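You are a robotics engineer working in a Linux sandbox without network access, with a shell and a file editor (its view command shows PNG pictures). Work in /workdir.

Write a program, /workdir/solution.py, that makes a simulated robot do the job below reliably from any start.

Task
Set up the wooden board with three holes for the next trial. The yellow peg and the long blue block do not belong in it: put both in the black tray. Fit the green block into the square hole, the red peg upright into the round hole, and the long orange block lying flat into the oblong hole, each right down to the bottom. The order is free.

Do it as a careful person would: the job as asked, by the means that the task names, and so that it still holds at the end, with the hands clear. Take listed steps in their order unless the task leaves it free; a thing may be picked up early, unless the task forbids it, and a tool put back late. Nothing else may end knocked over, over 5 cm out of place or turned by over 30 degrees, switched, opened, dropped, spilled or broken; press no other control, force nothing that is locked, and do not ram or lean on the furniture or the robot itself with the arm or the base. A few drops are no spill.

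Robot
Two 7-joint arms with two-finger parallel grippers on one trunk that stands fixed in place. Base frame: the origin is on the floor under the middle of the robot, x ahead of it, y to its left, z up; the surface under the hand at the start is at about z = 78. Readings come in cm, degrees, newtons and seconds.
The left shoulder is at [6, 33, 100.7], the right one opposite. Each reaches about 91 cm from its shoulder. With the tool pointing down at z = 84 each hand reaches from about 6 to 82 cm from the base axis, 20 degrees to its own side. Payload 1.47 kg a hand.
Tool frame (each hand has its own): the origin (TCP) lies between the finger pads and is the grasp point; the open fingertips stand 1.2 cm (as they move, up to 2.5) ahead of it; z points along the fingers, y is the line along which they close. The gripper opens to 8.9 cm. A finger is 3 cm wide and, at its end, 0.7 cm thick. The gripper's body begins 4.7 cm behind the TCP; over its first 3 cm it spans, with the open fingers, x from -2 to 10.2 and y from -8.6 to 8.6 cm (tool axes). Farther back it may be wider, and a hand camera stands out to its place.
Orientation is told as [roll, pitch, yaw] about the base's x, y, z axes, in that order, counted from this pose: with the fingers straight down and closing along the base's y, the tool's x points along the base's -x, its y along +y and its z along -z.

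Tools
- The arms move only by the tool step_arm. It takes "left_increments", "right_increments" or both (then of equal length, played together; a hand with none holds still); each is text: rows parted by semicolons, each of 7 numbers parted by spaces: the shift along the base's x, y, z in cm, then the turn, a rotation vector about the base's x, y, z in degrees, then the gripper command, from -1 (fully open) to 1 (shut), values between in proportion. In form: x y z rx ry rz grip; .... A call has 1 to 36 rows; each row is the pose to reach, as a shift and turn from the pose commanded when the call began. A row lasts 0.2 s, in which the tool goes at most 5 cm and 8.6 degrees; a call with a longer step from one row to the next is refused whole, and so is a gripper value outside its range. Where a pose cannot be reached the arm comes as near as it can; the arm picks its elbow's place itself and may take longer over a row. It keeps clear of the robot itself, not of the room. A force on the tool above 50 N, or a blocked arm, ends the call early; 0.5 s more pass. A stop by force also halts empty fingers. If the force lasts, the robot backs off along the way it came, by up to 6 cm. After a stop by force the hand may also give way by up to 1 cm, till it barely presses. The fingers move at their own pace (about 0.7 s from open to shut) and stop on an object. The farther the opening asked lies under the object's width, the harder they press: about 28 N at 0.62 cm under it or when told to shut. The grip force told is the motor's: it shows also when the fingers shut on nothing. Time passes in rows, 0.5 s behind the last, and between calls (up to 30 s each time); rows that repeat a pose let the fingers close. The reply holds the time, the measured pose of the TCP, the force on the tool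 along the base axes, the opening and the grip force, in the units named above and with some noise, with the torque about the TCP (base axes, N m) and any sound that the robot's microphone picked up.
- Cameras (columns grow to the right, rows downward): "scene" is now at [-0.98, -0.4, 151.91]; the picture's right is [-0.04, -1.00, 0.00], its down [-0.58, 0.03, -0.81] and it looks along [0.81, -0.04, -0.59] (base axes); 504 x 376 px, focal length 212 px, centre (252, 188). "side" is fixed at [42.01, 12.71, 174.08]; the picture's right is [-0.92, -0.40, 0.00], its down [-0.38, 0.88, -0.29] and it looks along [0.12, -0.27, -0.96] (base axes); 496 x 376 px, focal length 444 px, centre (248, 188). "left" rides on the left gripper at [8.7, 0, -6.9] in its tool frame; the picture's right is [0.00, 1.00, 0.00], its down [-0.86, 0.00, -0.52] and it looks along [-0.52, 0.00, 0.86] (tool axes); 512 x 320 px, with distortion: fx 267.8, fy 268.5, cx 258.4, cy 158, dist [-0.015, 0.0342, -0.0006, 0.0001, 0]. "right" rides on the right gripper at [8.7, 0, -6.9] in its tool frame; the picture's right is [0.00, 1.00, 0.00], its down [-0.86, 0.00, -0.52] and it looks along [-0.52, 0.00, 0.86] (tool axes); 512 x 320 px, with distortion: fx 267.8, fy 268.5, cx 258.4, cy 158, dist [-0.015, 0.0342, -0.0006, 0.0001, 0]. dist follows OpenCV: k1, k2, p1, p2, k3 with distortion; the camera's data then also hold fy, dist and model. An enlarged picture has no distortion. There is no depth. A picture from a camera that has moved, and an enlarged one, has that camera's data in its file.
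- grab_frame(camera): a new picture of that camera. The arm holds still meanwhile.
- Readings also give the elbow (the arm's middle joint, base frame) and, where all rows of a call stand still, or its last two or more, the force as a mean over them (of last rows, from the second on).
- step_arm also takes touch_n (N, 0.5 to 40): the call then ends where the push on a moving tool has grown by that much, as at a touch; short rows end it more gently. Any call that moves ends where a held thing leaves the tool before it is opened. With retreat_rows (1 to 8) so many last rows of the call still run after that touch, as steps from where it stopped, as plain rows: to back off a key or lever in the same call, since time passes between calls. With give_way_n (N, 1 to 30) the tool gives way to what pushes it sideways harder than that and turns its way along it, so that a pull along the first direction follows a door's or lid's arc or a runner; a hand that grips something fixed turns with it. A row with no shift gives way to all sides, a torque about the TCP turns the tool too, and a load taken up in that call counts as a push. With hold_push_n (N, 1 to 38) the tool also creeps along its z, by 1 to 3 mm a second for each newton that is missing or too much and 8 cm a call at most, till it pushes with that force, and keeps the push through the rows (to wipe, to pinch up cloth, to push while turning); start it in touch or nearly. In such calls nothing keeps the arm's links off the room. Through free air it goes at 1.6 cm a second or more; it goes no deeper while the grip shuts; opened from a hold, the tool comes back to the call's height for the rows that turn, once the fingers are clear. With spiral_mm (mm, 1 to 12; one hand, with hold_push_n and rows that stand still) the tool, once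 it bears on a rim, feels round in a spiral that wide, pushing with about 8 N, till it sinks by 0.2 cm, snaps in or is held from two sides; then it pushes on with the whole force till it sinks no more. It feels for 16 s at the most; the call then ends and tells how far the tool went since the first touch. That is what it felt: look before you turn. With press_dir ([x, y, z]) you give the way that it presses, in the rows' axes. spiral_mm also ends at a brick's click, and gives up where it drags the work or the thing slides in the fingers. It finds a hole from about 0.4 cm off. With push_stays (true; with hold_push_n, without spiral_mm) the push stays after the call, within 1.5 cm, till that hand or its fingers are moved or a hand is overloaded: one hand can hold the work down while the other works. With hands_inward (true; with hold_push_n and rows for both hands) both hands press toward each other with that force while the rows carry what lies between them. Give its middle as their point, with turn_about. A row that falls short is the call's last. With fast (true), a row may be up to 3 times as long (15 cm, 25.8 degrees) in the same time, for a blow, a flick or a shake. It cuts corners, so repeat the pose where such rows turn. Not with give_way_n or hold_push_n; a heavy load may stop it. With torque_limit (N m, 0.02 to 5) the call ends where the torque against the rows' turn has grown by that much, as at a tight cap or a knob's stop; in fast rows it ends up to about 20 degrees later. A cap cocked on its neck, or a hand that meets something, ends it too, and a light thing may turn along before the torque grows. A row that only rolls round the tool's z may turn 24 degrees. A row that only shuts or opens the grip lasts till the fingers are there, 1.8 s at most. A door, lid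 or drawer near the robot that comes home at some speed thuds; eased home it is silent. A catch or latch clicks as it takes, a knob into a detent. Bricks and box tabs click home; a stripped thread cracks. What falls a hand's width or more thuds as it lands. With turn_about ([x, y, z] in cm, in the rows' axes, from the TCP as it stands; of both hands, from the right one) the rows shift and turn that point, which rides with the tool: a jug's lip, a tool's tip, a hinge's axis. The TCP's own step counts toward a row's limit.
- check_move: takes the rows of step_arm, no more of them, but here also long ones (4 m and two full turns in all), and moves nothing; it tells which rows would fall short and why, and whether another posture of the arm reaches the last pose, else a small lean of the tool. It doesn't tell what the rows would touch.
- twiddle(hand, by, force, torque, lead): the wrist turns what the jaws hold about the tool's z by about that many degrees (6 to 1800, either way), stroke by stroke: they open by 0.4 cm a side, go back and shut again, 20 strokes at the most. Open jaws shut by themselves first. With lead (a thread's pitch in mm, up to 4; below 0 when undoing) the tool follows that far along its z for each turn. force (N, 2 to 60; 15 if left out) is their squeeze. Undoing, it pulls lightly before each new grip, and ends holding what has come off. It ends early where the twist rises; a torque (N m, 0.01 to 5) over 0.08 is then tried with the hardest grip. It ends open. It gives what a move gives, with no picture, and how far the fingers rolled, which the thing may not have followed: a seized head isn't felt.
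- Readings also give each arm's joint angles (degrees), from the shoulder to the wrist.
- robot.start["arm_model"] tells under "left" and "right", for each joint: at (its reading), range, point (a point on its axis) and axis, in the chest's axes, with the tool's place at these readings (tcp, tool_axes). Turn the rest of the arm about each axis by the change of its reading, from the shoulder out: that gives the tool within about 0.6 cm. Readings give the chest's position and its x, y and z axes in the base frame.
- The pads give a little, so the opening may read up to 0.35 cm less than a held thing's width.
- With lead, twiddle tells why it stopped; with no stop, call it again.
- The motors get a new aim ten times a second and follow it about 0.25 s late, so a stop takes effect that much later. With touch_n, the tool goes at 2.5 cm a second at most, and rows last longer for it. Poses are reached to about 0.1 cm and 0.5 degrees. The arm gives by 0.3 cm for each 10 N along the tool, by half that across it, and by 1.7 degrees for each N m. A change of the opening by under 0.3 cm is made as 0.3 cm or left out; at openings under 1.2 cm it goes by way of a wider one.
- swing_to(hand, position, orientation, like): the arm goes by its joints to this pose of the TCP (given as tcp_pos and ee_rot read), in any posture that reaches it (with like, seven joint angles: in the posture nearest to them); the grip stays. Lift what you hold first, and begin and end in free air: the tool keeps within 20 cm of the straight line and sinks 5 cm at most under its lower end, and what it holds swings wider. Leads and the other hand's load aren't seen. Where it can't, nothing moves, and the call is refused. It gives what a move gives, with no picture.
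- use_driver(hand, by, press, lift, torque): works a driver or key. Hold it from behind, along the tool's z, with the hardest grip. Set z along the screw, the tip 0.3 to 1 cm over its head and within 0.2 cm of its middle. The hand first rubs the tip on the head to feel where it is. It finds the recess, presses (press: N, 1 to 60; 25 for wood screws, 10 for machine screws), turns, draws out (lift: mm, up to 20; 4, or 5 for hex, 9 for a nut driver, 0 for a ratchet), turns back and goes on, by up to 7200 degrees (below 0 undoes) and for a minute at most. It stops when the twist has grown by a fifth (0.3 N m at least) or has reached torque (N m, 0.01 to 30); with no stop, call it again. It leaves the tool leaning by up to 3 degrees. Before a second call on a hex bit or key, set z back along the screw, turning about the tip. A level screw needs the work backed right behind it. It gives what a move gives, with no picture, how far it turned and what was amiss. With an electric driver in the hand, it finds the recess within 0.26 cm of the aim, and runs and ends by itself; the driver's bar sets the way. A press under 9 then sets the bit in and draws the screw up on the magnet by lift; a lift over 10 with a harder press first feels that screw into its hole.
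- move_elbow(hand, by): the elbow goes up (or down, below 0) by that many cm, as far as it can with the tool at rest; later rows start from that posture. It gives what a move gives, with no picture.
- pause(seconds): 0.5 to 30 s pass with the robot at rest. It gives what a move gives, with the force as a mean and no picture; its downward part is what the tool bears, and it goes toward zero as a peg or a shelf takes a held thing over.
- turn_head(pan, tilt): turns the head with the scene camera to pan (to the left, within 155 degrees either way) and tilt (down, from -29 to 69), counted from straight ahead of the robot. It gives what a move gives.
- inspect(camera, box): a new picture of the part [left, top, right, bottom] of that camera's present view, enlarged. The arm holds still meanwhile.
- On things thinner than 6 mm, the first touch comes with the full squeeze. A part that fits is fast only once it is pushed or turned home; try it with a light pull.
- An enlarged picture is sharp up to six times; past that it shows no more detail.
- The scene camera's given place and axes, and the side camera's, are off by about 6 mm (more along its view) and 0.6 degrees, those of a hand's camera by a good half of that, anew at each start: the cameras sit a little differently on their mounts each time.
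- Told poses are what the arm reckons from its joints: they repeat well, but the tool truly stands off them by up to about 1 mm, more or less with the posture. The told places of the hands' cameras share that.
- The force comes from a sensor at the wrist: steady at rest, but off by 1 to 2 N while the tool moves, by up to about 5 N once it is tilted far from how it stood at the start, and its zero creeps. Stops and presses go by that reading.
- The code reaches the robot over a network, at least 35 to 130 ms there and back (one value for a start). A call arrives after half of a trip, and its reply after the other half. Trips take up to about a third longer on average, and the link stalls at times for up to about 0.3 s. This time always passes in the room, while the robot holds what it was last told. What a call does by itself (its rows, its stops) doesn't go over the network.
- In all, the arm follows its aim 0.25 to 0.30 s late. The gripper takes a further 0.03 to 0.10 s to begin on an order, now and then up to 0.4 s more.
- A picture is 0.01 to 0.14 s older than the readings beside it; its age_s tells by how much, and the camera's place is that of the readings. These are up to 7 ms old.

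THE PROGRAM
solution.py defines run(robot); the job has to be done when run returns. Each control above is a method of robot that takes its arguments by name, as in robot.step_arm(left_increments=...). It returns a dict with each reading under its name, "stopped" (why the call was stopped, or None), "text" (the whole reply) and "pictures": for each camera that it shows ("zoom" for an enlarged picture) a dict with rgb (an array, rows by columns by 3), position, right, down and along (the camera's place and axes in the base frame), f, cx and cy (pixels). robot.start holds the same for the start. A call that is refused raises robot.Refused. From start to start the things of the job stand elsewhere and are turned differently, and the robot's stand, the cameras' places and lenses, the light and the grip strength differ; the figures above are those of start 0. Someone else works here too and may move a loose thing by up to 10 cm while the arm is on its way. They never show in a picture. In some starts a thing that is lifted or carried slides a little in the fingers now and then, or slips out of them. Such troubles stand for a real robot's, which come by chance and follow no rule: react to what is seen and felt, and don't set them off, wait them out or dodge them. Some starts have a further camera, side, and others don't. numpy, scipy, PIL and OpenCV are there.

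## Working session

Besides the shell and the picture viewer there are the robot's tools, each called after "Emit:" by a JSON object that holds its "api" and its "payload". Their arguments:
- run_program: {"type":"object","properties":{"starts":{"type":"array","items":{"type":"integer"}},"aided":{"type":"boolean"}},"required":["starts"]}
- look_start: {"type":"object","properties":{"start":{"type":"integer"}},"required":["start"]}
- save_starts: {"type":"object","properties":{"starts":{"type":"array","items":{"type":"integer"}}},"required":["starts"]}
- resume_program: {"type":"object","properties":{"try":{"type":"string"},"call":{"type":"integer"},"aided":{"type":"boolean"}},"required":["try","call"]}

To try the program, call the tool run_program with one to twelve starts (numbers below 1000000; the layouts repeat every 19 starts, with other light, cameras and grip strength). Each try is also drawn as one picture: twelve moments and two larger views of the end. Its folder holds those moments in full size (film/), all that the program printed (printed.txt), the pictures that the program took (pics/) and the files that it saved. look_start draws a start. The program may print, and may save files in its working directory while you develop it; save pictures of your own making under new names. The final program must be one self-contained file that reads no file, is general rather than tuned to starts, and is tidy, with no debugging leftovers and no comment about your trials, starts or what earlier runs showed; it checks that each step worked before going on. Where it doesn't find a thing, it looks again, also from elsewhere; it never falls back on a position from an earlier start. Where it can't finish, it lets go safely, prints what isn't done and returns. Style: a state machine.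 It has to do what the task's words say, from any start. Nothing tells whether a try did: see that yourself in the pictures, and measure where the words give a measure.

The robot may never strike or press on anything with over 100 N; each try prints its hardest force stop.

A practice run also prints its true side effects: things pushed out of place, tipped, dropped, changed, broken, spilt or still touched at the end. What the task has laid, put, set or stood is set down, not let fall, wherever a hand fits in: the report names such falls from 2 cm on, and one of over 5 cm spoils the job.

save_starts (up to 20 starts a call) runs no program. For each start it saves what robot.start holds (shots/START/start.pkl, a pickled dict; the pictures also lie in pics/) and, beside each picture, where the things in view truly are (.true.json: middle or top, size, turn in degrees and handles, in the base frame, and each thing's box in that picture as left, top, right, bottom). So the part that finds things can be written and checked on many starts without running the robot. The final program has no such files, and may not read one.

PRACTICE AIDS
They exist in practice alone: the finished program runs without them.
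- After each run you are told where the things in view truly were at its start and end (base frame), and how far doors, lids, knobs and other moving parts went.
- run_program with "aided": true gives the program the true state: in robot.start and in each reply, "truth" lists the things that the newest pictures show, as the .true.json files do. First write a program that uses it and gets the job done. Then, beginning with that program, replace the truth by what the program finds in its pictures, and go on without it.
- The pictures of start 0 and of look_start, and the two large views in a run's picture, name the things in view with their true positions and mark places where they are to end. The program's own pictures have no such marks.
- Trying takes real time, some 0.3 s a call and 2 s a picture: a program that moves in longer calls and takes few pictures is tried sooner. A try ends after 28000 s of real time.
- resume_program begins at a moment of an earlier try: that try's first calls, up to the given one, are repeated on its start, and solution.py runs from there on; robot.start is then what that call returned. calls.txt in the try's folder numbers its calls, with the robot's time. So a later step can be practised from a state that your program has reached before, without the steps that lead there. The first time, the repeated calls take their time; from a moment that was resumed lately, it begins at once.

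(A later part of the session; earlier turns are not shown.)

View /workdir/m.png

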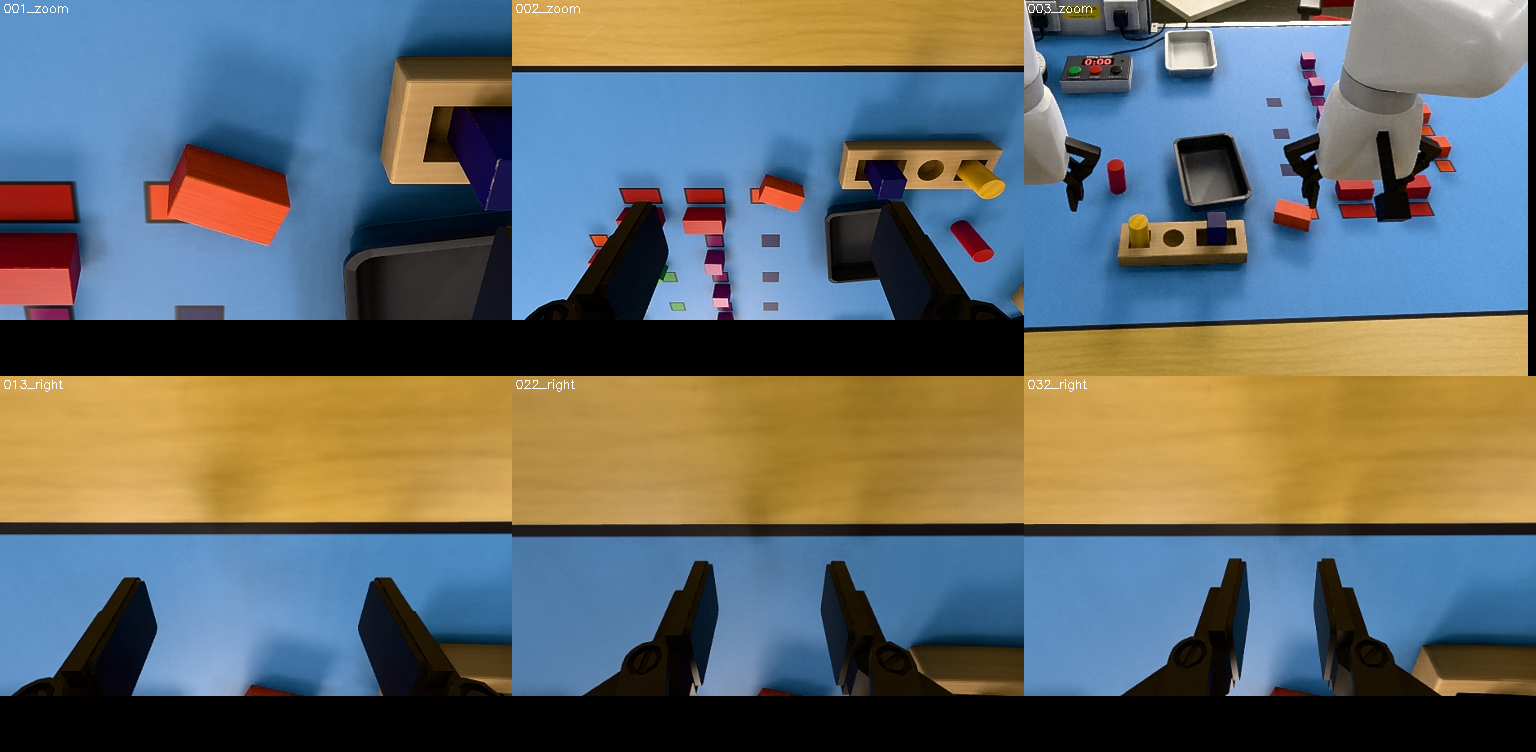

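View /workdir/runs/002_start0/film.png

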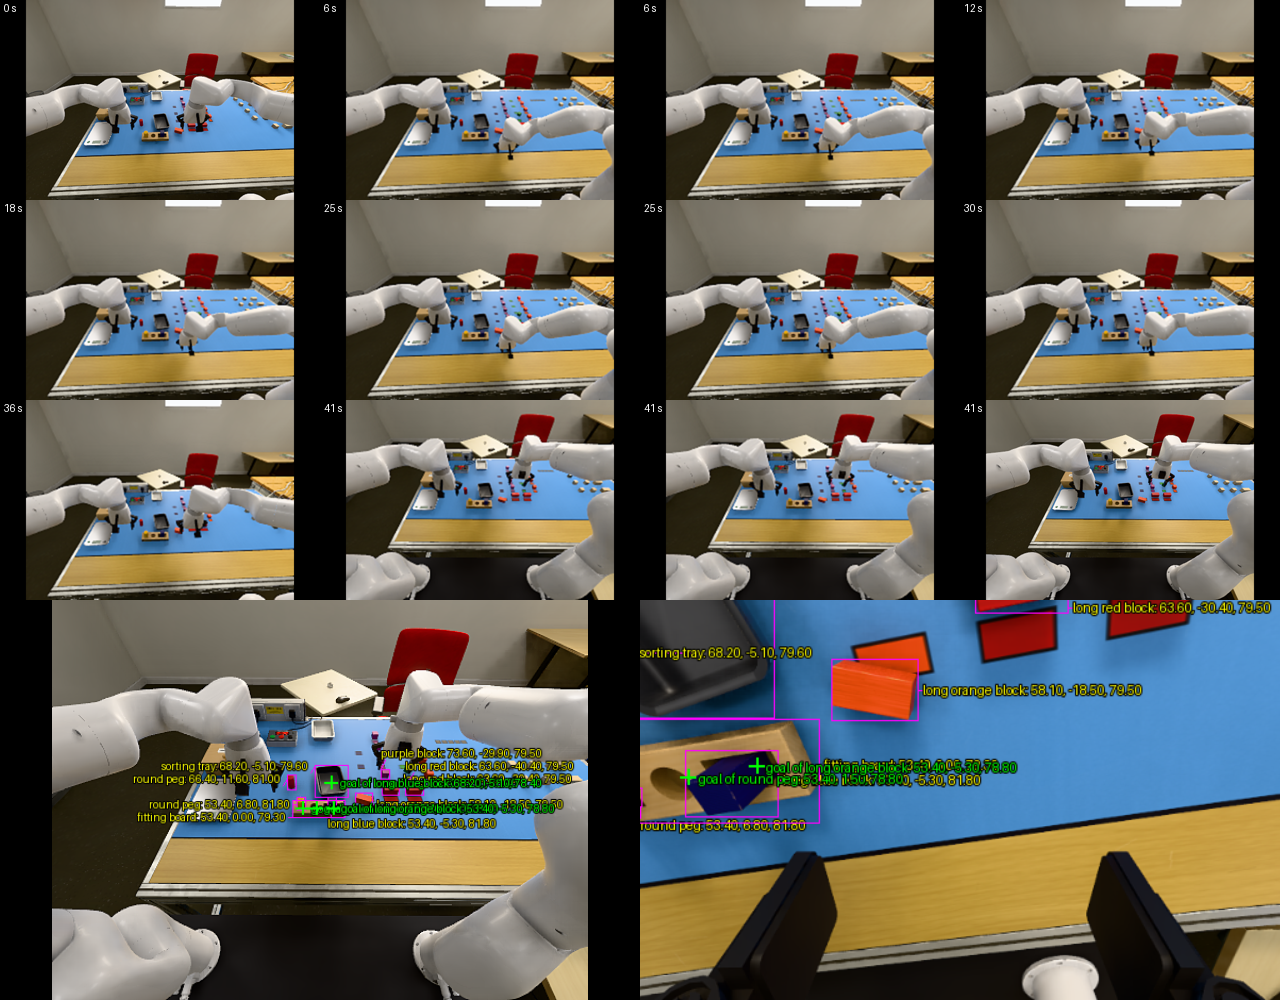

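```bash
mkdir -p /workdir/src && cd /workdir/src && cat > rec.py <<'E'


# ---- development recorder (not part of the final program) ----
import pickle as _pk
class Recorder:
    def __init__(s, robot):
        s.r = robot; s.start = robot.start; s.Refused = robot.Refused; s.log = []; s.tag = ''; s.last = robot.start
        s.truth = robot.start.get('truth')
    def __getattr__(s, name):
        f = getattr(s.r, name)
        def g(**k):
            r = f(**k)
            if r.get('truth'): s.truth = r['truth']
            if 'left_tcp_pos' in r: s.last = r
            if name in ('inspect', 'grab_frame'):
                s.log.append(dict(tag=s.tag, args=k, reply={a: b for a, b in r.items() if a != 'text'}, state={a: b for a, b in s.last.items() if a not in ('text', 'pictures', 'arm_model')}))
            return r
        return g
    def save(s):
        _pk.dump(s.log, open('rec.pkl', 'wb'))
E
cat > aided1.py <<'E'
import numpy as np
from scipy.spatial.transform import Rotation as Rot
TABLE=78.0
SHOULDER={'left':np.array([6,33,100.7]),'right':np.array([6,-33,100.7])}
SIDE={'left':1,'right':-1}
TOOL0=np.diag([-1.,1,-1])
def wrap(a): return (a+180)%360-180
def rotv(v): return Rot.from_rotvec(v,degrees=True).as_matrix()
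def vec(R): return Rot.from_matrix(R).as_rotvec(degrees=True)
def rotz(a): return rotv([0,0,a])
def down(phi): return rotz(phi+180)@TOOL0
def heading(a): return np.array([np.cos(np.radians(a)),np.sin(np.radians(a)),0])
def azimuth(h,p): d=p-SHOULDER[h]; return np.degrees(np.arctan2(d[1],d[0]))
def lean(a,t): return rotv(np.cross(heading(a),[0,0,1])*t)
def split(R):
    z=R[:,2]; ax=np.cross([0,0,-1],z); n=np.linalg.norm(ax)
    l=ax/max(n,1e-9)*np.degrees(np.arctan2(n,-z[2])); x=(rotv(l).T@R)[:,0]
    return l,np.degrees(np.arctan2(x[1],x[0]))
def stretch(h,p,R):
    z=R[:,2]; d=p-24.7*z-SHOULDER[h]; s=d-z*(d@z)
    return np.linalg.norm(d-7.6*s/np.linalg.norm(s))
def tip(w): return np.interp(w,[0,1.8,3.1,4,4.9,6.7,8.9],[2.42,2.51,2.49,2.41,2.32,1.95,1.2])
class Arm:
    def __init__(s,robot,h): s.robot=robot; s.h=h; s.grip=-1; s.read(robot.start)
    def read(s,r):
        s.r=r; h=s.h; s.p=np.array(r[h+'_tcp_pos']); s.R=Rot.from_euler('xyz',r[h+'_ee_rot'],degrees=True).as_matrix()@TOOL0
        s.w=r[h+'_grip_width']; s.q=r[h+'_joint angles']; return r
    def rows(s,ps): return ';'.join(' '.join(f'{v:.3f}' for v in [*(p-s.p),*vec(R@s.R.T),s.grip]) for p,R in ps)
    def path(s,p,R,step=4,turn=7.5):
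        l0,f0=split(s.R); l1,f1=split(R); a0,a1=azimuth(s.h,s.p),azimuth(s.h,p)
        f0=a0+wrap(f0-a0); f1=a1+wrap(f1-a1)
        n=max(1,int(np.ceil(1.25*max(np.linalg.norm(p-s.p)/step,(abs(f1-f0)+np.linalg.norm(l1-l0))/turn))))
        u=np.arange(1,n+1)/n; u=.5*u+.5*u*u*(3-2*u)
        return [(s.p+(p-s.p)*t,rotv(l0+(l1-l0)*t)@down(f0+(f1-f0)*t)) for t in u]
    def go(s,p,R=None,step=4,**k):
        R=s.R if R is None else R
        ps=s.path(np.array(p,float),R,step)
        for i in range(0,len(ps),30):
            rows=s.rows(ps[i:i+30])
            r=s.read(s.robot.step_arm(**{s.h+'_increments':rows},**k))
            if r['stopped']: break
        e=np.linalg.norm(s.p-p); a=np.linalg.norm(vec(R@s.R.T))
        if r['stopped'] or e>.2 or a>1: print('   !',s.h,np.round(p,1),f'err {e:.2f} {a:.1f}',s.q,r['stopped'],r['text'].split('head pan')[1][20:300])
        return r
    def open(s,w):
        s.grip=1-2*w/8.9
        s.read(s.robot.step_arm(**{s.h+'_increments':s.rows([(s.p,s.R)])}))
    def swing(s,p,R):
        a=azimuth(s.h,p); f=wrap(split(R)[1]-a); k=SIDE[s.h]
        like=[-k*a,15,0,110,0,80,k*f]
        try: s.read(s.robot.swing_to(hand=s.h,position=[float(x) for x in p],orientation=[float(x) for x in Rot.from_matrix(R@TOOL0).as_euler('xyz',degrees=True)],like=[float(x) for x in like]))
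        except s.robot.Refused as e: print('   swing refused',e); s.go(p,R)
    def park(s):
        p=np.array([38,SIDE[s.h]*60.,108])
        if np.linalg.norm(p-s.p)>3:
            if s.p[2]<97: s.go([*s.p[:2]+(SHOULDER[s.h]-s.p)[:2]*.12,98])
            s.swing(p,down(azimuth(s.h,p)))
    def look_pose(s,target,phi,at,tilt=0):
        for t in range(0,60,4):
            R=lean(azimuth(s.h,target),t)@lean(phi,tilt)@down(phi); p=target-R@np.array(at)
            if stretch(s.h,p,R)<62: break
        return p,R
    def snap(s,tag,zoom=1,at=(256,160)):
        s.robot.tag=tag; w,h=256/zoom,160/zoom
        return s.robot.inspect(camera=s.h,box=[int(at[0]-w),int(at[1]-h),int(at[0]+w),int(at[1]+h)])
def run(robot):
    robot=Recorder(robot)
    try: job(robot)
    finally: robot.save()
def job(robot):
    arms={h:Arm(robot,h) for h in SIDE}
    world={}
    def update():
        T=robot.truth or []
        if isinstance(T,dict): T=T['things']
        for t in T:
            n=t['name']
            if 'centre' not in t or 'yaw' not in t: continue
            c=np.array(t['centre'])
            if n=='round peg':
                if 'yellow' not in world and c[2]>81.5: n='yellow'
                elif 'red' not in world and c[2]<81.5: n='red'
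                else: n=min([k for k in('yellow','red') if k in world],key=lambda k:np.linalg.norm(world[k][0]-c))
            n={'long blue block':'blue','green block':'green','long orange block':'orange','fitting board':'board','sorting tray':'tray'}.get(n,n)
            if n in world and n in('yellow','red','blue','green','orange','board','tray') and np.linalg.norm(world[n][0]-c)>.3: print('   moved',n,world[n][0],c,t['yaw'],t['tilt'])
            world[n]=(c,t['yaw'])
    update()
    for a in arms.values(): a.park()
    def survey():
        for pan in(-28,0,28):
            robot.turn_head(pan=pan,tilt=48); robot.tag='head'; f=robot.start['pictures']['scene']['f']; z=620/f
            robot.inspect(camera='scene',box=[int(252-252/z),int(188-188/z),int(252+252/z),int(188+188/z)]); update()
    survey()
    done=set(); HOLE={'green':-6.8,'red':-1.5,'orange':5.3}
    for name in['yellow','blue','orange','green','red']:
        dest='board' if name in HOLE else 'tray'
        h=min(SIDE,key=lambda h:max(np.linalg.norm((world[k][0]-SHOULDER[h])[:2]) for k in(name,dest)))
        a=arms[h]; arms['left' if h=='right' else 'right'].park()
        print(name,h,robot.last['clock'])
        if h not in done:
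            done.add(h); b=world['board'][0]+[0,0,1.3]
            for i,(d,t) in enumerate([(-90,0),(0,-12),(0,25),(90,0)]):
                p,R=a.look_pose(b,azimuth(h,b)+d,(-2.5,0,17),t)
                (a.swing if i==0 else a.go)(p,R); a.snap('calib',1.2,(256,140)); update(); print('  ',a.q)
        if dest=='tray':
            c=world['tray'][0]; a.go(*a.look_pose(c,azimuth(h,c),(0,0,20))); a.snap('tray'); update()
        c=world[name][0]; top=3 if name in('yellow','blue','red') else 1.5
        p,R=a.look_pose(c,azimuth(h,c),(1,0,18)); (a.swing if np.linalg.norm(a.p-p)>45 else a.go)(p,R); a.snap('find '+name,1.2,(256,134)); update()
        for attempt in range(3):
            c,yaw=world[name]; az=azimuth(h,c)
            opts=[az] if name in('yellow','red') else [yaw+90*k for k in range(4) if name!='orange' or k%2]
            if name in('yellow','blue'): opts=[world['board'][1]+90,world['board'][1]-90]
            phi=min(opts,key=lambda f:abs(wrap(f-az)))
            depth=2.6 if top==3 else 1.5
            for t in range(0,60,3):
                R=lean(phi,t)@down(phi); p=c+[0,0,top-depth+1.5*np.sin(np.radians(t))*.7]-R[:,2]*2.49
                pre=p-R[:,2]*8
                if max(stretch(h,p,R),stretch(h,pre,R),stretch(h,p+[0,0,6],R))<63.3: break
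            a.go(pre,R); a.snap('pre '+name,1.8,(256,134)); update()
            if np.linalg.norm(world[name][0]-c)<.2: break
        print('   tilt',t,a.q)
        a.open(4.4); a.go(p-R[:,2]*4,R); a.go(p,R,touch_n=5)
        a.open(0); print('   w',a.w,a.r[h+'_grasp_force'],a.r[h+'_wrist_force'])
        Tp=a.R.T@(c-a.p); TR=a.R.T@rotz(yaw)
        a.go(a.p+[0,0,86-(c[2]-top)],step=2); a.snap('held '+name,1.6,(256,190)); update()
        def goal():
            d,dy=world[dest]
            if dest=='tray': g=d+rotz(dy)@[3.4 if name=='yellow' else -3.4,0,0]; g[2]=78.4+top
            else: g=d+rotz(dy)@[0,HOLE[name],0]; g[2]=78.8+top
            Rs=[rotz(dy+k)@TR.T for k in range(0,360,180 if name=='orange' else 90 if name in('green','blue') else 15)]
            R=min(Rs,key=lambda R:abs(wrap(split(R)[1]-azimuth(h,g))))
            for t in range(0,30,2):
                R2=lean(azimuth(h,g),t)@R
                if dest!='tray' or stretch(h,g-R2@Tp+[0,0,5],R2)<64: break
            return g-R2@Tp,R2
        p,R=goal(); a.go(p+[0,0,7],R,step=3); a.snap('over '+name,1); update()
        p,R=goal(); a.go(p+[0,0,2.8],R); a.snap('hover '+name,1.2,(256,140)); update()
        print('   w',a.w,a.q)
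        if a.w<2: print('LOST'); a.open(8.9); a.go(a.p+[0,0,8]); survey(); continue
        a.go(p-[0,0,.5],R,touch_n=4); print('   end',np.round(a.p-p,2),a.r[h+'_wrist_force'])
        a.open(4.4); a.go(a.p-a.R[:,2]*9); a.open(8.9); a.snap('check '+name,1.2,(256,134)); update()
    for a in arms.values(): a.park()
    survey()
E
cat aided1.py rec.py > ../solution.py
```

```text
(no output)
```

Emit:
{"api": "run_program", "payload": {"starts": [0], "aided": true}}

```text
start 0: the program ran to its end; ended at 176 s after 133 calls; force stops 0; side effects: none; picture: runs/003_start0/film.png
truly, at the start (base frame, cm): round peg middle [53.4, 6.8, 81.8], turned 180.0 degrees; tray top [68.2, -5.1, 78.4], turned -172.0 degrees; long blue block middle [53.4, -5.3, 81.8], turned 180.0 degrees; green block middle [76.7, -41.3, 79.5], turned -46.0 degrees; square hole top [53.4, 6.8, 78.8], turned 180.0 degrees; round peg middle [66.4, 11.6, 81.0], turned 139.0 degrees; round hole top [53.4, 1.5, 78.8], turned 180.0 degrees; long orange block middle [58.1, -18.5, 79.5], turned -21.0 degrees; oblong hole top [53.4, -5.3, 78.8], turned 180.0 degrees; block scale tare button middle [49.9, 36.5, 79.9], slid to -0.0 (shut 0.0, open 0.2); fitting board middle [53.4, 0.0, 79.3], turned 180.0 degrees; long red block middle [63.6, -30.4, 79.5], turned 180.0 degrees; block scale middle [58.5, 42.0, 78.9], turned -90.0 degrees; long red block middle [63.6, -40.4, 79.5], turned -179.0 degrees; scale power button middle [49.9, 47.5, 80.1], slid to -0.0 (shut 0.0, open 0.2); sorting tray middle [68.2, -5.1, 79.6], turned -172.0 degrees
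truly, at the end (base frame, cm): round peg middle [64.8, -5.5, 81.4], turned 113.0 degrees; tray top [68.2, -5.1, 78.4], turned -172.0 degrees; long blue block middle [71.7, -4.7, 81.4], turned 97.0 degrees; green block middle [53.4, 6.8, 80.3], turned 0.0 degrees; square hole top [53.4, 6.8, 78.8], turned 180.0 degrees; round peg middle [53.4, 1.5, 81.8], turned 120.0 degrees; round hole top [53.4, 1.5, 78.8], turned 180.0 degrees; long orange block middle [53.4, -5.2, 80.3], turned 0.0 degrees; oblong hole top [53.4, -5.3, 78.8], turned 180.0 degrees; scale power button middle [49.9, 47.5, 80.1], slid to -0.0 (shut 0.0, open 0.2); block scale tare button middle [49.9, 36.5, 79.9], slid to -0.0 (shut 0.0, open 0.2); block scale middle [58.5, 42.0, 78.9], turned -90.0 degrees; long red block middle [63.6, -40.4, 79.5], turned -179.0 degrees
truly, parts that move: block scale tare button slides from 0 (shut) to 2 (open) mm: -0 at the start, -0 to -0 on the way, -0 at the end; scale power button slides from 0 (shut) to 2 (open) mm: -0 at the start, -0 to -0 on the way, -0 at the end; block box lid turns from 0 (shut) to 104 (open) degrees: -0 at the start, -0 to -0 on the way, -0 at the end; timer reset button slides from 0 (shut) to 3 (open) mm: -0 at the start, -0 to -0 on the way, -0 at the end
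as was asked; the commanded pose now lies on the row's line, as far along as the tool got
   end [0.03 0.04 0.36] [0.2, 0.3, 0.3]
   moved orange [53.4 -5.4 83.1] [53.4 -5.2 80.3] 0.0 0
green right 100.4
   tilt 6 [5.8, 51.0, -20.6, 55.9, 12.7, 70.5, 35.3]
   w 2.99 28.5 [-0.1, 0.1, 0.4]
   moved green [ 76.7 -41.3  79.5] [ 76.6 -41.3  87.5] -46.0 0
   moved green [ 76.6 -41.3  87.5] [53.5  6.8 87.3] 0.0 0
   moved green [53.5  6.8 87.3] [53.4  6.8 83.1] 0.0 0
   w 2.99 [48.6, 31.3, -8.7, 94.3, 0.3, 49.9, 41.2]
   ! right [53.1  6.8 82.4] err 0.87 0.2 [48.2, 33.6, -8.3, 94.8, 0.6, 47.6, 41.2] stopped in row 2 (right hand): the force on the tool changed by as much as was asked; the commanded pose now lies on the row's line, as far along as the tool got 
stopped in row 2 (right hand): the force on the tool changed by as much as was asked; the commanded pose now lies on the row's line, as far along as the tool got
   end [-0.02 -0.02  0.37] [0.6, 0.1, 0.3]
   moved green [53.4  6.8 83.1] [53.4  6.8 80.3] 0.0 0
red left 131.4
   [34.5, 20.8, 3.6, 88.5, -1.5, 70.8, -86.6]
   [40.3, 33.3, -8.4, 69.5, 4.6, 81.3, -2.7]
   [43.6, -3.8, -8.7, 130.3, -1.6, 28.6, 1.3]
   [46.0, 21.9, -16.9, 87.8, 6.7, 71.5, 83.5]
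   tilt 0 [24.4, 36.6, -7.1, 73.6, 4.3, 69.9, -2.3]
   w 2.99 27.8 [0.0, 0.5, -0.1]
   moved red [66.4 11.6 81. ] [66.4 11.6 89. ] 139.0 0
   moved yellow [64.8 -5.5 81.4] [53.4  1.5 88.8] 121.0 1
   moved yellow [53.4  1.5 88.8] [64.8 -5.5 81.4] 113.0 0
   moved yellow [64.8 -5.5 81.4] [53.4  1.4 84.6] 120.0 0
   w 2.99 [35.8, 24.2, -2.5, 100.5, 1.4, 55.3, -6.0]
   ! left [53.4  1.5 84.1] err 0.49 0.2 [35.6, 26.3, -2.3, 102.4, 1.5, 51.4, -6.1] stopped in row 2 (left hand): the force on the tool changed by as much as was asked; the commanded pose now lies on the row's line, as far along as the tool got 
stopped in row 2 (left hand): the force on the tool changed by as much as was asked; the commanded pose now lies on the row's line, as far along as the tool got
   end [-0.    0.   -0.01] [0.2, 0.6, 0.6]
   moved yellow [53.4  1.4 84.6] [64.8 -5.5 81.4] 113.0 0
   moved yellow [64.8 -5.5 81.4] [53.4  1.5 81.8] 120.0 0
   moved yellow [53.4  1.5 81.8] [64.8 -5.5 81.4] 113.0 0
   moved yellow [64.8 -5.5 81.4] [53.4  1.5 81.8] 120.0 0
   moved yellow [53.4  1.5 81.8] [64.8 -5.5 81.4] 113.0 0
   moved yellow [64.8 -5.5 81.4] [53.4  1.5 81.8] 120.0 0
   moved yellow [53.4  1.5 81.8] [64.8 -5.5 81.4] 113.0 0
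   moved yellow [64.8 -5.5 81.4] [53.4  1.5 81.8] 120.0 0
```

```bash
cd /workdir; ls runs; cut -c1-330 $(ls -d runs/* | tail -1)/printed.txt | head -70; ls $(ls -d runs/* | tail -1)
```

```text
002_start0
003_start0
yellow right 11.9
   [34.1, 20.7, -2.1, 88.5, 0.8, 70.7, 87.0]
   [27.3, 33.6, 11.6, 69.4, -6.6, 81.6, 3.6]
   [21.8, -3.5, 13.1, 129.5, 1.6, 29.2, -1.1]
   [21.6, 21.8, 19.2, 88.3, -7.2, 71.3, -83.1]
   tilt 0 [29.3, 32.2, 14.7, 80.4, -8.5, 68.7, -44.8]
   w 2.99 27.9 [-0.1, 0.1, -0.1]
   moved yellow [53.4  6.8 81.8] [53.4  6.8 89. ] 180.0 0
   moved yellow [53.4  6.8 89. ] [64.8 -5.6 88.3] 114.0 0
   moved yellow [64.8 -5.6 88.3] [64.9 -5.6 84.2] 112.0 0
   w 2.99 [26.0, 40.9, -1.3, 74.5, 0.6, 64.7, 2.4]
   ! right [64.9 -5.5 83.7] err 0.48 0.2 [25.6, 42.6, -0.9, 76.3, 0.9, 61.3, 1.7] stopped in row 2 (right hand): the force on the tool changed by as much as was asked; the commanded pose now lies on the row's line, as far along as the tool got 
stopped in row 2 (right hand): the force on the tool changed by as much as was asked; the commanded pose now lies on the row's line, as far along as the tool got
   end [-0.03  0.02 -0.02] [0.0, 0.3, 0.3]
   moved yellow [64.9 -5.6 84.2] [64.8 -5.5 81.4] 113.0 0
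blue right 53.7
   tilt 0 [22.5, 17.1, 8.8, 102.0, -2.8, 61.1, -57.5]
   w 2.99 27.9 [-0.1, 0.1, 0.3]
   moved blue [53.4 -5.3 81.8] [53.4 -5.3 89. ] 179.0 0
   moved blue [53.4 -5.3 89. ] [71.5 -4.7 88.4] 98.0 4
   moved blue [71.5 -4.7 88.4] [71.5 -4.6 84.2] 98.0 4
   w 2.99 [25.5, 55.0, -4.4, 51.2, 4.1, 70.0, 13.9]
   ! right [71.4 -4.7 83.8] err 0.61 0.3 [25.5, 55.3, -4.3, 55.2, 4.1, 65.4, 14.2] stopped in row 2 (right hand): the force on the tool changed by as much as was asked; the commanded pose now lies on the row's line, as far along as the tool got 
stopped in row 2 (right hand): the force on the tool changed by as much as was asked; the commanded pose now lies on the row's line, as far along as the tool got
   end [ 0.02 -0.02  0.11] [0.3, 0.0, 0.5]
   moved blue [71.5 -4.6 84.2] [71.7 -4.7 81.4] 97.0 0
orange right 78.5
   tilt 0 [15.2, 17.1, 0.4, 106.6, -0.2, 56.2, -53.2]
   w 2.99 28.2 [-0.4, 0.0, -0.1]
   moved orange [ 58.1 -18.5  79.5] [ 58.1 -18.5  87.6] -21.0 0
   moved orange [ 58.1 -18.5  87.6] [53.4 -5.3 87.3] 0.0 0
   moved orange [53.4 -5.3 87.3] [53.4 -5.4 83.1] -1.0 0
   w 2.99 [24.8, 22.0, 6.0, 107.4, -2.9, 50.7, -57.2]
   ! right [53.4 -5.3 82.2] err 0.86 0.2 [24.7, 24.5, 6.2, 108.2, -3.5, 47.5, -57.3] stopped in row 2 (right hand): the force on the tool changed by as much as was asked; the commanded pose now lies on the row's line, as far along as the tool got 
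stopped in row 2 (right hand): the force on the tool changed by as much as was asked; the commanded pose now lies on the row's line, as far along as the tool got
   end [0.03 0.04 0.36] [0.2, 0.3, 0.3]
   moved orange [53.4 -5.4 83.1] [53.4 -5.2 80.3] 0.0 0
green right 100.4
   tilt 6 [5.8, 51.0, -20.6, 55.9, 12.7, 70.5, 35.3]
   w 2.99 28.5 [-0.1, 0.1, 0.4]
   moved green [ 76.7 -41.3  79.5] [ 76.6 -41.3  87.5] -46.0 0
   moved green [ 76.6 -41.3  87.5] [53.5  6.8 87.3] 0.0 0
   moved green [53.5  6.8 87.3] [53.4  6.8 83.1] 0.0 0
   w 2.99 [48.6, 31.3, -8.7, 94.3, 0.3, 49.9, 41.2]
   ! right [53.1  6.8 82.4] err 0.87 0.2 [48.2, 33.6, -8.3, 94.8, 0.6, 47.6, 41.2] stopped in row 2 (right hand): the force on the tool changed by as much as was asked; the commanded pose now lies on the row's line, as far along as the tool got 
stopped in row 2 (right hand): the force on the tool changed by as much as was asked; the commanded pose now lies on the row's line, as far along as the tool got
   end [-0.02 -0.02  0.37] [0.6, 0.1, 0.3]
   moved green [53.4  6.8 83.1] [53.4  6.8 80.3] 0.0 0
red left 131.4
   [34.5, 20.8, 3.6, 88.5, -1.5, 70.8, -86.6]
   [40.3, 33.3, -8.4, 69.5, 4.6, 81.3, -2.7]
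   [43.6, -3.8, -8.7, 130.3, -1.6, 28.6, 1.3]
   [46.0, 21.9, -16.9, 87.8, 6.7, 71.5, 83.5]
   tilt 0 [24.4, 36.6, -7.1, 73.6, 4.3, 69.9, -2.3]
   w 2.99 27.8 [0.0, 0.5, -0.1]
   moved red [66.4 11.6 81. ] [66.4 11.6 89. ] 139.0 0
   moved yellow [64.8 -5.5 81.4] [53.4  1.5 88.8] 121.0 1
   moved yellow [53.4  1.5 88.8] [64.8 -5.5 81.4] 113.0 0
   moved yellow [64.8 -5.5 81.4] [53.4  1.4 84.6] 120.0 0
   w 2.99 [35.8, 24.2, -2.5, 100.5, 1.4, 55.3, -6.0]
   ! left [53.4  1.5 84.1] err 0.49 0.2 [35.6, 26.3, -2.3, 102.4, 1.5, 51.4, -6.1] stopped in row 2 (left hand): the force on the tool changed by as much as was asked; the commanded pose now lies on the row's line, as far along as the tool got 
stopped in row 2 (left hand): the force on the tool changed by as much as was asked; the commanded pose now lies on the row's line, as far along as the tool got
   end [-0.    0.   -0.01] [0.2, 0.6, 0.6]
   moved yellow [53.4  1.4 84.6] [64.8 -5.5 81.4] 113.0 0
   moved yellow [64.8 -5.5 81.4] [53.4  1.5 81.8] 120.0 0
   moved yellow [53.4  1.5 81.8] [64.8 -5.5 81.4] 113.0 0
   moved yellow [64.8 -5.5 81.4] [53.4  1.5 81.8] 120.0 0
   moved yellow [53.4  1.5 81.8] [64.8 -5.5 81.4] 113.0 0
   moved yellow [64.8 -5.5 81.4] [53.4  1.5 81.8] 120.0 0
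   moved yellow [53.4  1.5 81.8] [64.8 -5.5 81.4] 113.0 0
calls.txt
film
film.png
pics
printed.txt
rec.pkl
solution.py
```

```bash
cd /workdir; cat > recm.py <<'E'
import pickle,cv2,numpy as np,sys
run,out,cols,scale=sys.argv[1],sys.argv[2],int(sys.argv[3]),float(sys.argv[4])
L=pickle.load(open(run+'/rec.pkl','rb'))
idx=eval(sys.argv[5]) if len(sys.argv)>5 else range(len(L))
ims=[]
for k in idx:
    e=L[k]; p=list(e['reply']['pictures'].values())[0]
    i=cv2.resize(p['rgb'][...,::-1],None,fx=scale,fy=scale,interpolation=cv2.INTER_AREA)
    cv2.putText(i,f"{k} {e['tag']}",(3,12),0,0.45,(255,255,255),1); ims.append(i)
h=max(i.shape[0] for i in ims); w=max(i.shape[1] for i in ims)
ims=[cv2.copyMakeBorder(i,0,h-i.shape[0],0,w-i.shape[1],0) for i in ims]
while len(ims)%cols: ims.append(np.zeros_like(ims[0]))
cv2.imwrite(out,np.vstack([np.hstack(ims[i:i+cols]) for i in range(0,len(ims),cols)]))
E
python3 recm.py runs/003_start0 m.png 4 0.75 "[0,1,2,3,4,5,6,7,9,10,11,12,21,22,23,25,27,28,29,31]"; python3 -c "
import pickle
L=pickle.load(open('runs/003_start0/rec.pkl','rb')); print(len(L),[ (i,e['tag']) for i,e in enumerate(L)]); print(L[3]['reply'].keys()); print(str(L[3]['reply']['truth'])[:300])"; ls -la runs/003_start0; df -h . | tail -1
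```

```text
46 [(0, 'head'), (1, 'head'), (2, 'head'), (3, 'calib'), (4, 'calib'), (5, 'calib'), (6, 'calib'), (7, 'tray'), (8, 'find yellow'), (9, 'pre yellow'), (10, 'held yellow'), (11, 'over yellow'), (12, 'hover yellow'), (13, 'check yellow'), (14, 'tray'), (15, 'find blue'), (16, 'pre blue'), (17, 'held blue'), (18, 'over blue'), (19, 'hover blue'), (20, 'check blue'), (21, 'find orange'), (22, 'pre orange'), (23, 'held orange'), (24, 'over orange'), (25, 'hover orange'), (26, 'check orange'), (27, 'find green'), (28, 'pre green'), (29, 'held green'), (30, 'over green'), (31, 'hover green'), (32, 'check green'), (33, 'calib'), (34, 'calib'), (35, 'calib'), (36, 'calib'), (37, 'find red'), (38, 'pre red'), (39, 'held red'), (40, 'over red'), (41, 'hover red'), (42, 'check red'), (43, 'head'), (44, 'head'), (45, 'head')]
dict_keys(['stopped', '1.20 times; it has an f, cx and cy of its own', 'truth', 'pictures'])
[{'name': 'round peg', 'centre': [53.4, 6.8, 81.8], 'size': [3.0, 3.0, 6.0], 'yaw': 180.0, 'tilt': 0, 'foot_top_z': [78.8, 84.8]}, {'name': 'tray', 'top': [68.2, -5.1, 78.4], 'size': [14.6, 9.6], 'yaw': -172.0}, {'name': 'long blue block', 'centre': [53.4, -5.3, 81.8], 'size': [3.0, 3.0, 6.0], 'yaw'
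total 24204
drwxr-xr-x 4 agent agent     4096 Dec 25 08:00 .
drwxr-xr-x 4 agent agent     4096 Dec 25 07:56 ..
-rw-r--r-- 1 agent agent     2566 Jan  1  1970 calls.txt
drwxr-xr-x 2 agent agent     4096 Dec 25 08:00 film
-rw-r--r-- 1 agent agent  1392887 Jan  1  1970 film.png
drwxr-xr-x 2 agent agent     4096 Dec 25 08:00 pics
-rw-r--r-- 1 agent agent     5006 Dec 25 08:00 printed.txt
-rw-r--r-- 1 agent agent 23346067 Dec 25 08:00 rec.pkl
-rw-r--r-- 1 agent agent     9000 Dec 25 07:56 solution.py
/dev/vda        252G  1.5G   80G   2% /
```

View /workdir/m.png

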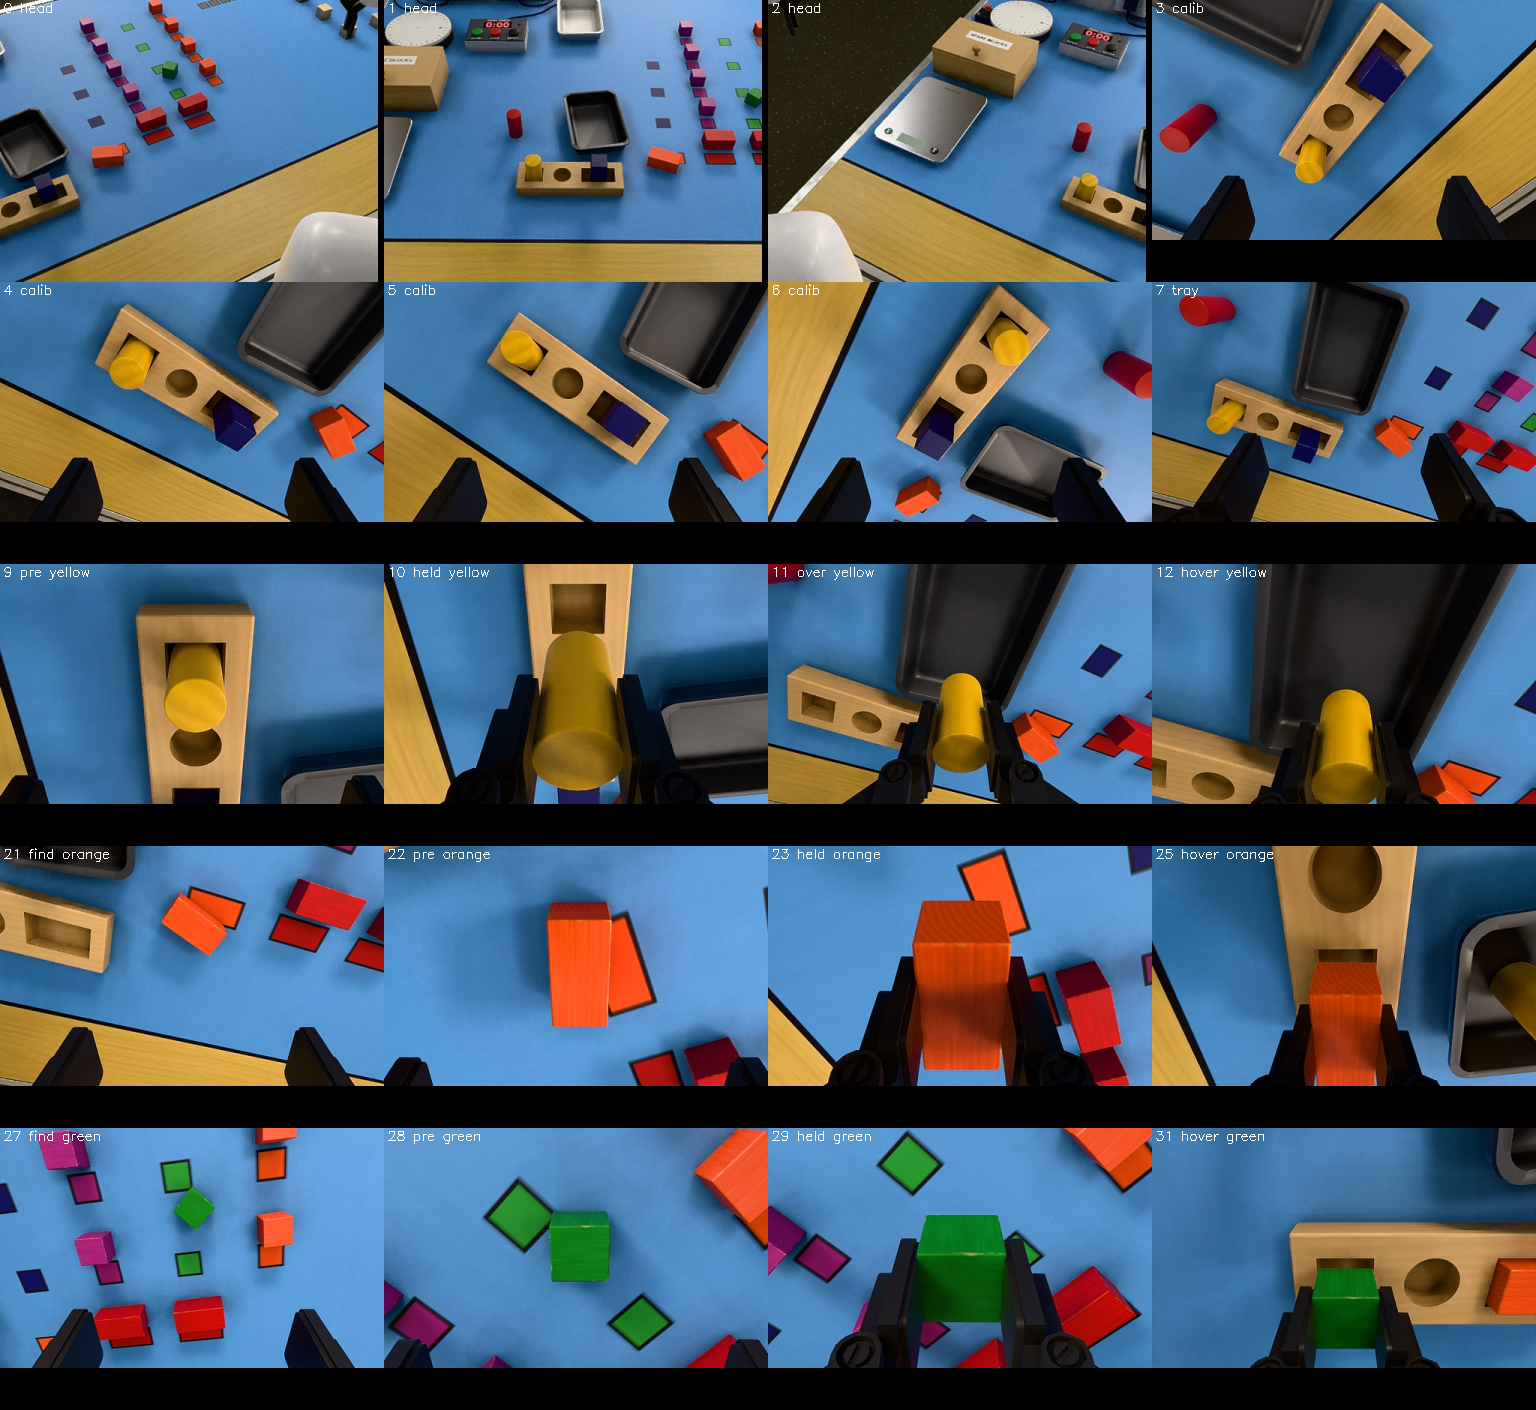

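```bash
cd /workdir/src && python3 - <<'E'
s=open('aided1.py').read()
old=s[s.index("                if 'yellow' not in world"):s.index("            n={'long blue")]
new='''                pegs=[np.array(u['centre']) for u in T if u['name']=='round peg']
                if 'yellow' not in world and c[2]>81.5: n='yellow'
                elif 'red' not in world and c[2]<81.5: n='red'
                else:
                    o=[k for k in('yellow','red') if k!=world.get('cur')][-1]
                    n=o if o in world and np.linalg.norm(world[o][0]-c)<1 else ('red' if o=='yellow' else 'yellow')
                    if world.get('cur') not in('yellow','red'): n=min([k for k in('yellow','red') if k in world],key=lambda k:np.linalg.norm(world[k][0]-c))
'''
s=s.replace(old,new).replace("        dest='board' if","        world['cur']=name\n        dest='board' if")
s=s.replace("r['stopped'],r['text'].split('head pan')[1][20:300])","str(r['stopped'])[:60])").replace("if r['stopped'] or e>.2 or a>1","if (r['stopped'] or e>.2 or a>1) and not k")
open('aided1.py','w').write(s)
open('rec.py','a').write('''
_logf = open('log.txt', 'w')
def print(*a):
    _logf.write(' '.join(str(x) for x in a) + '\\n'); _logf.flush()
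''')
E
cat aided1.py rec.py > ../solution.py
```

```text
(no output)
```

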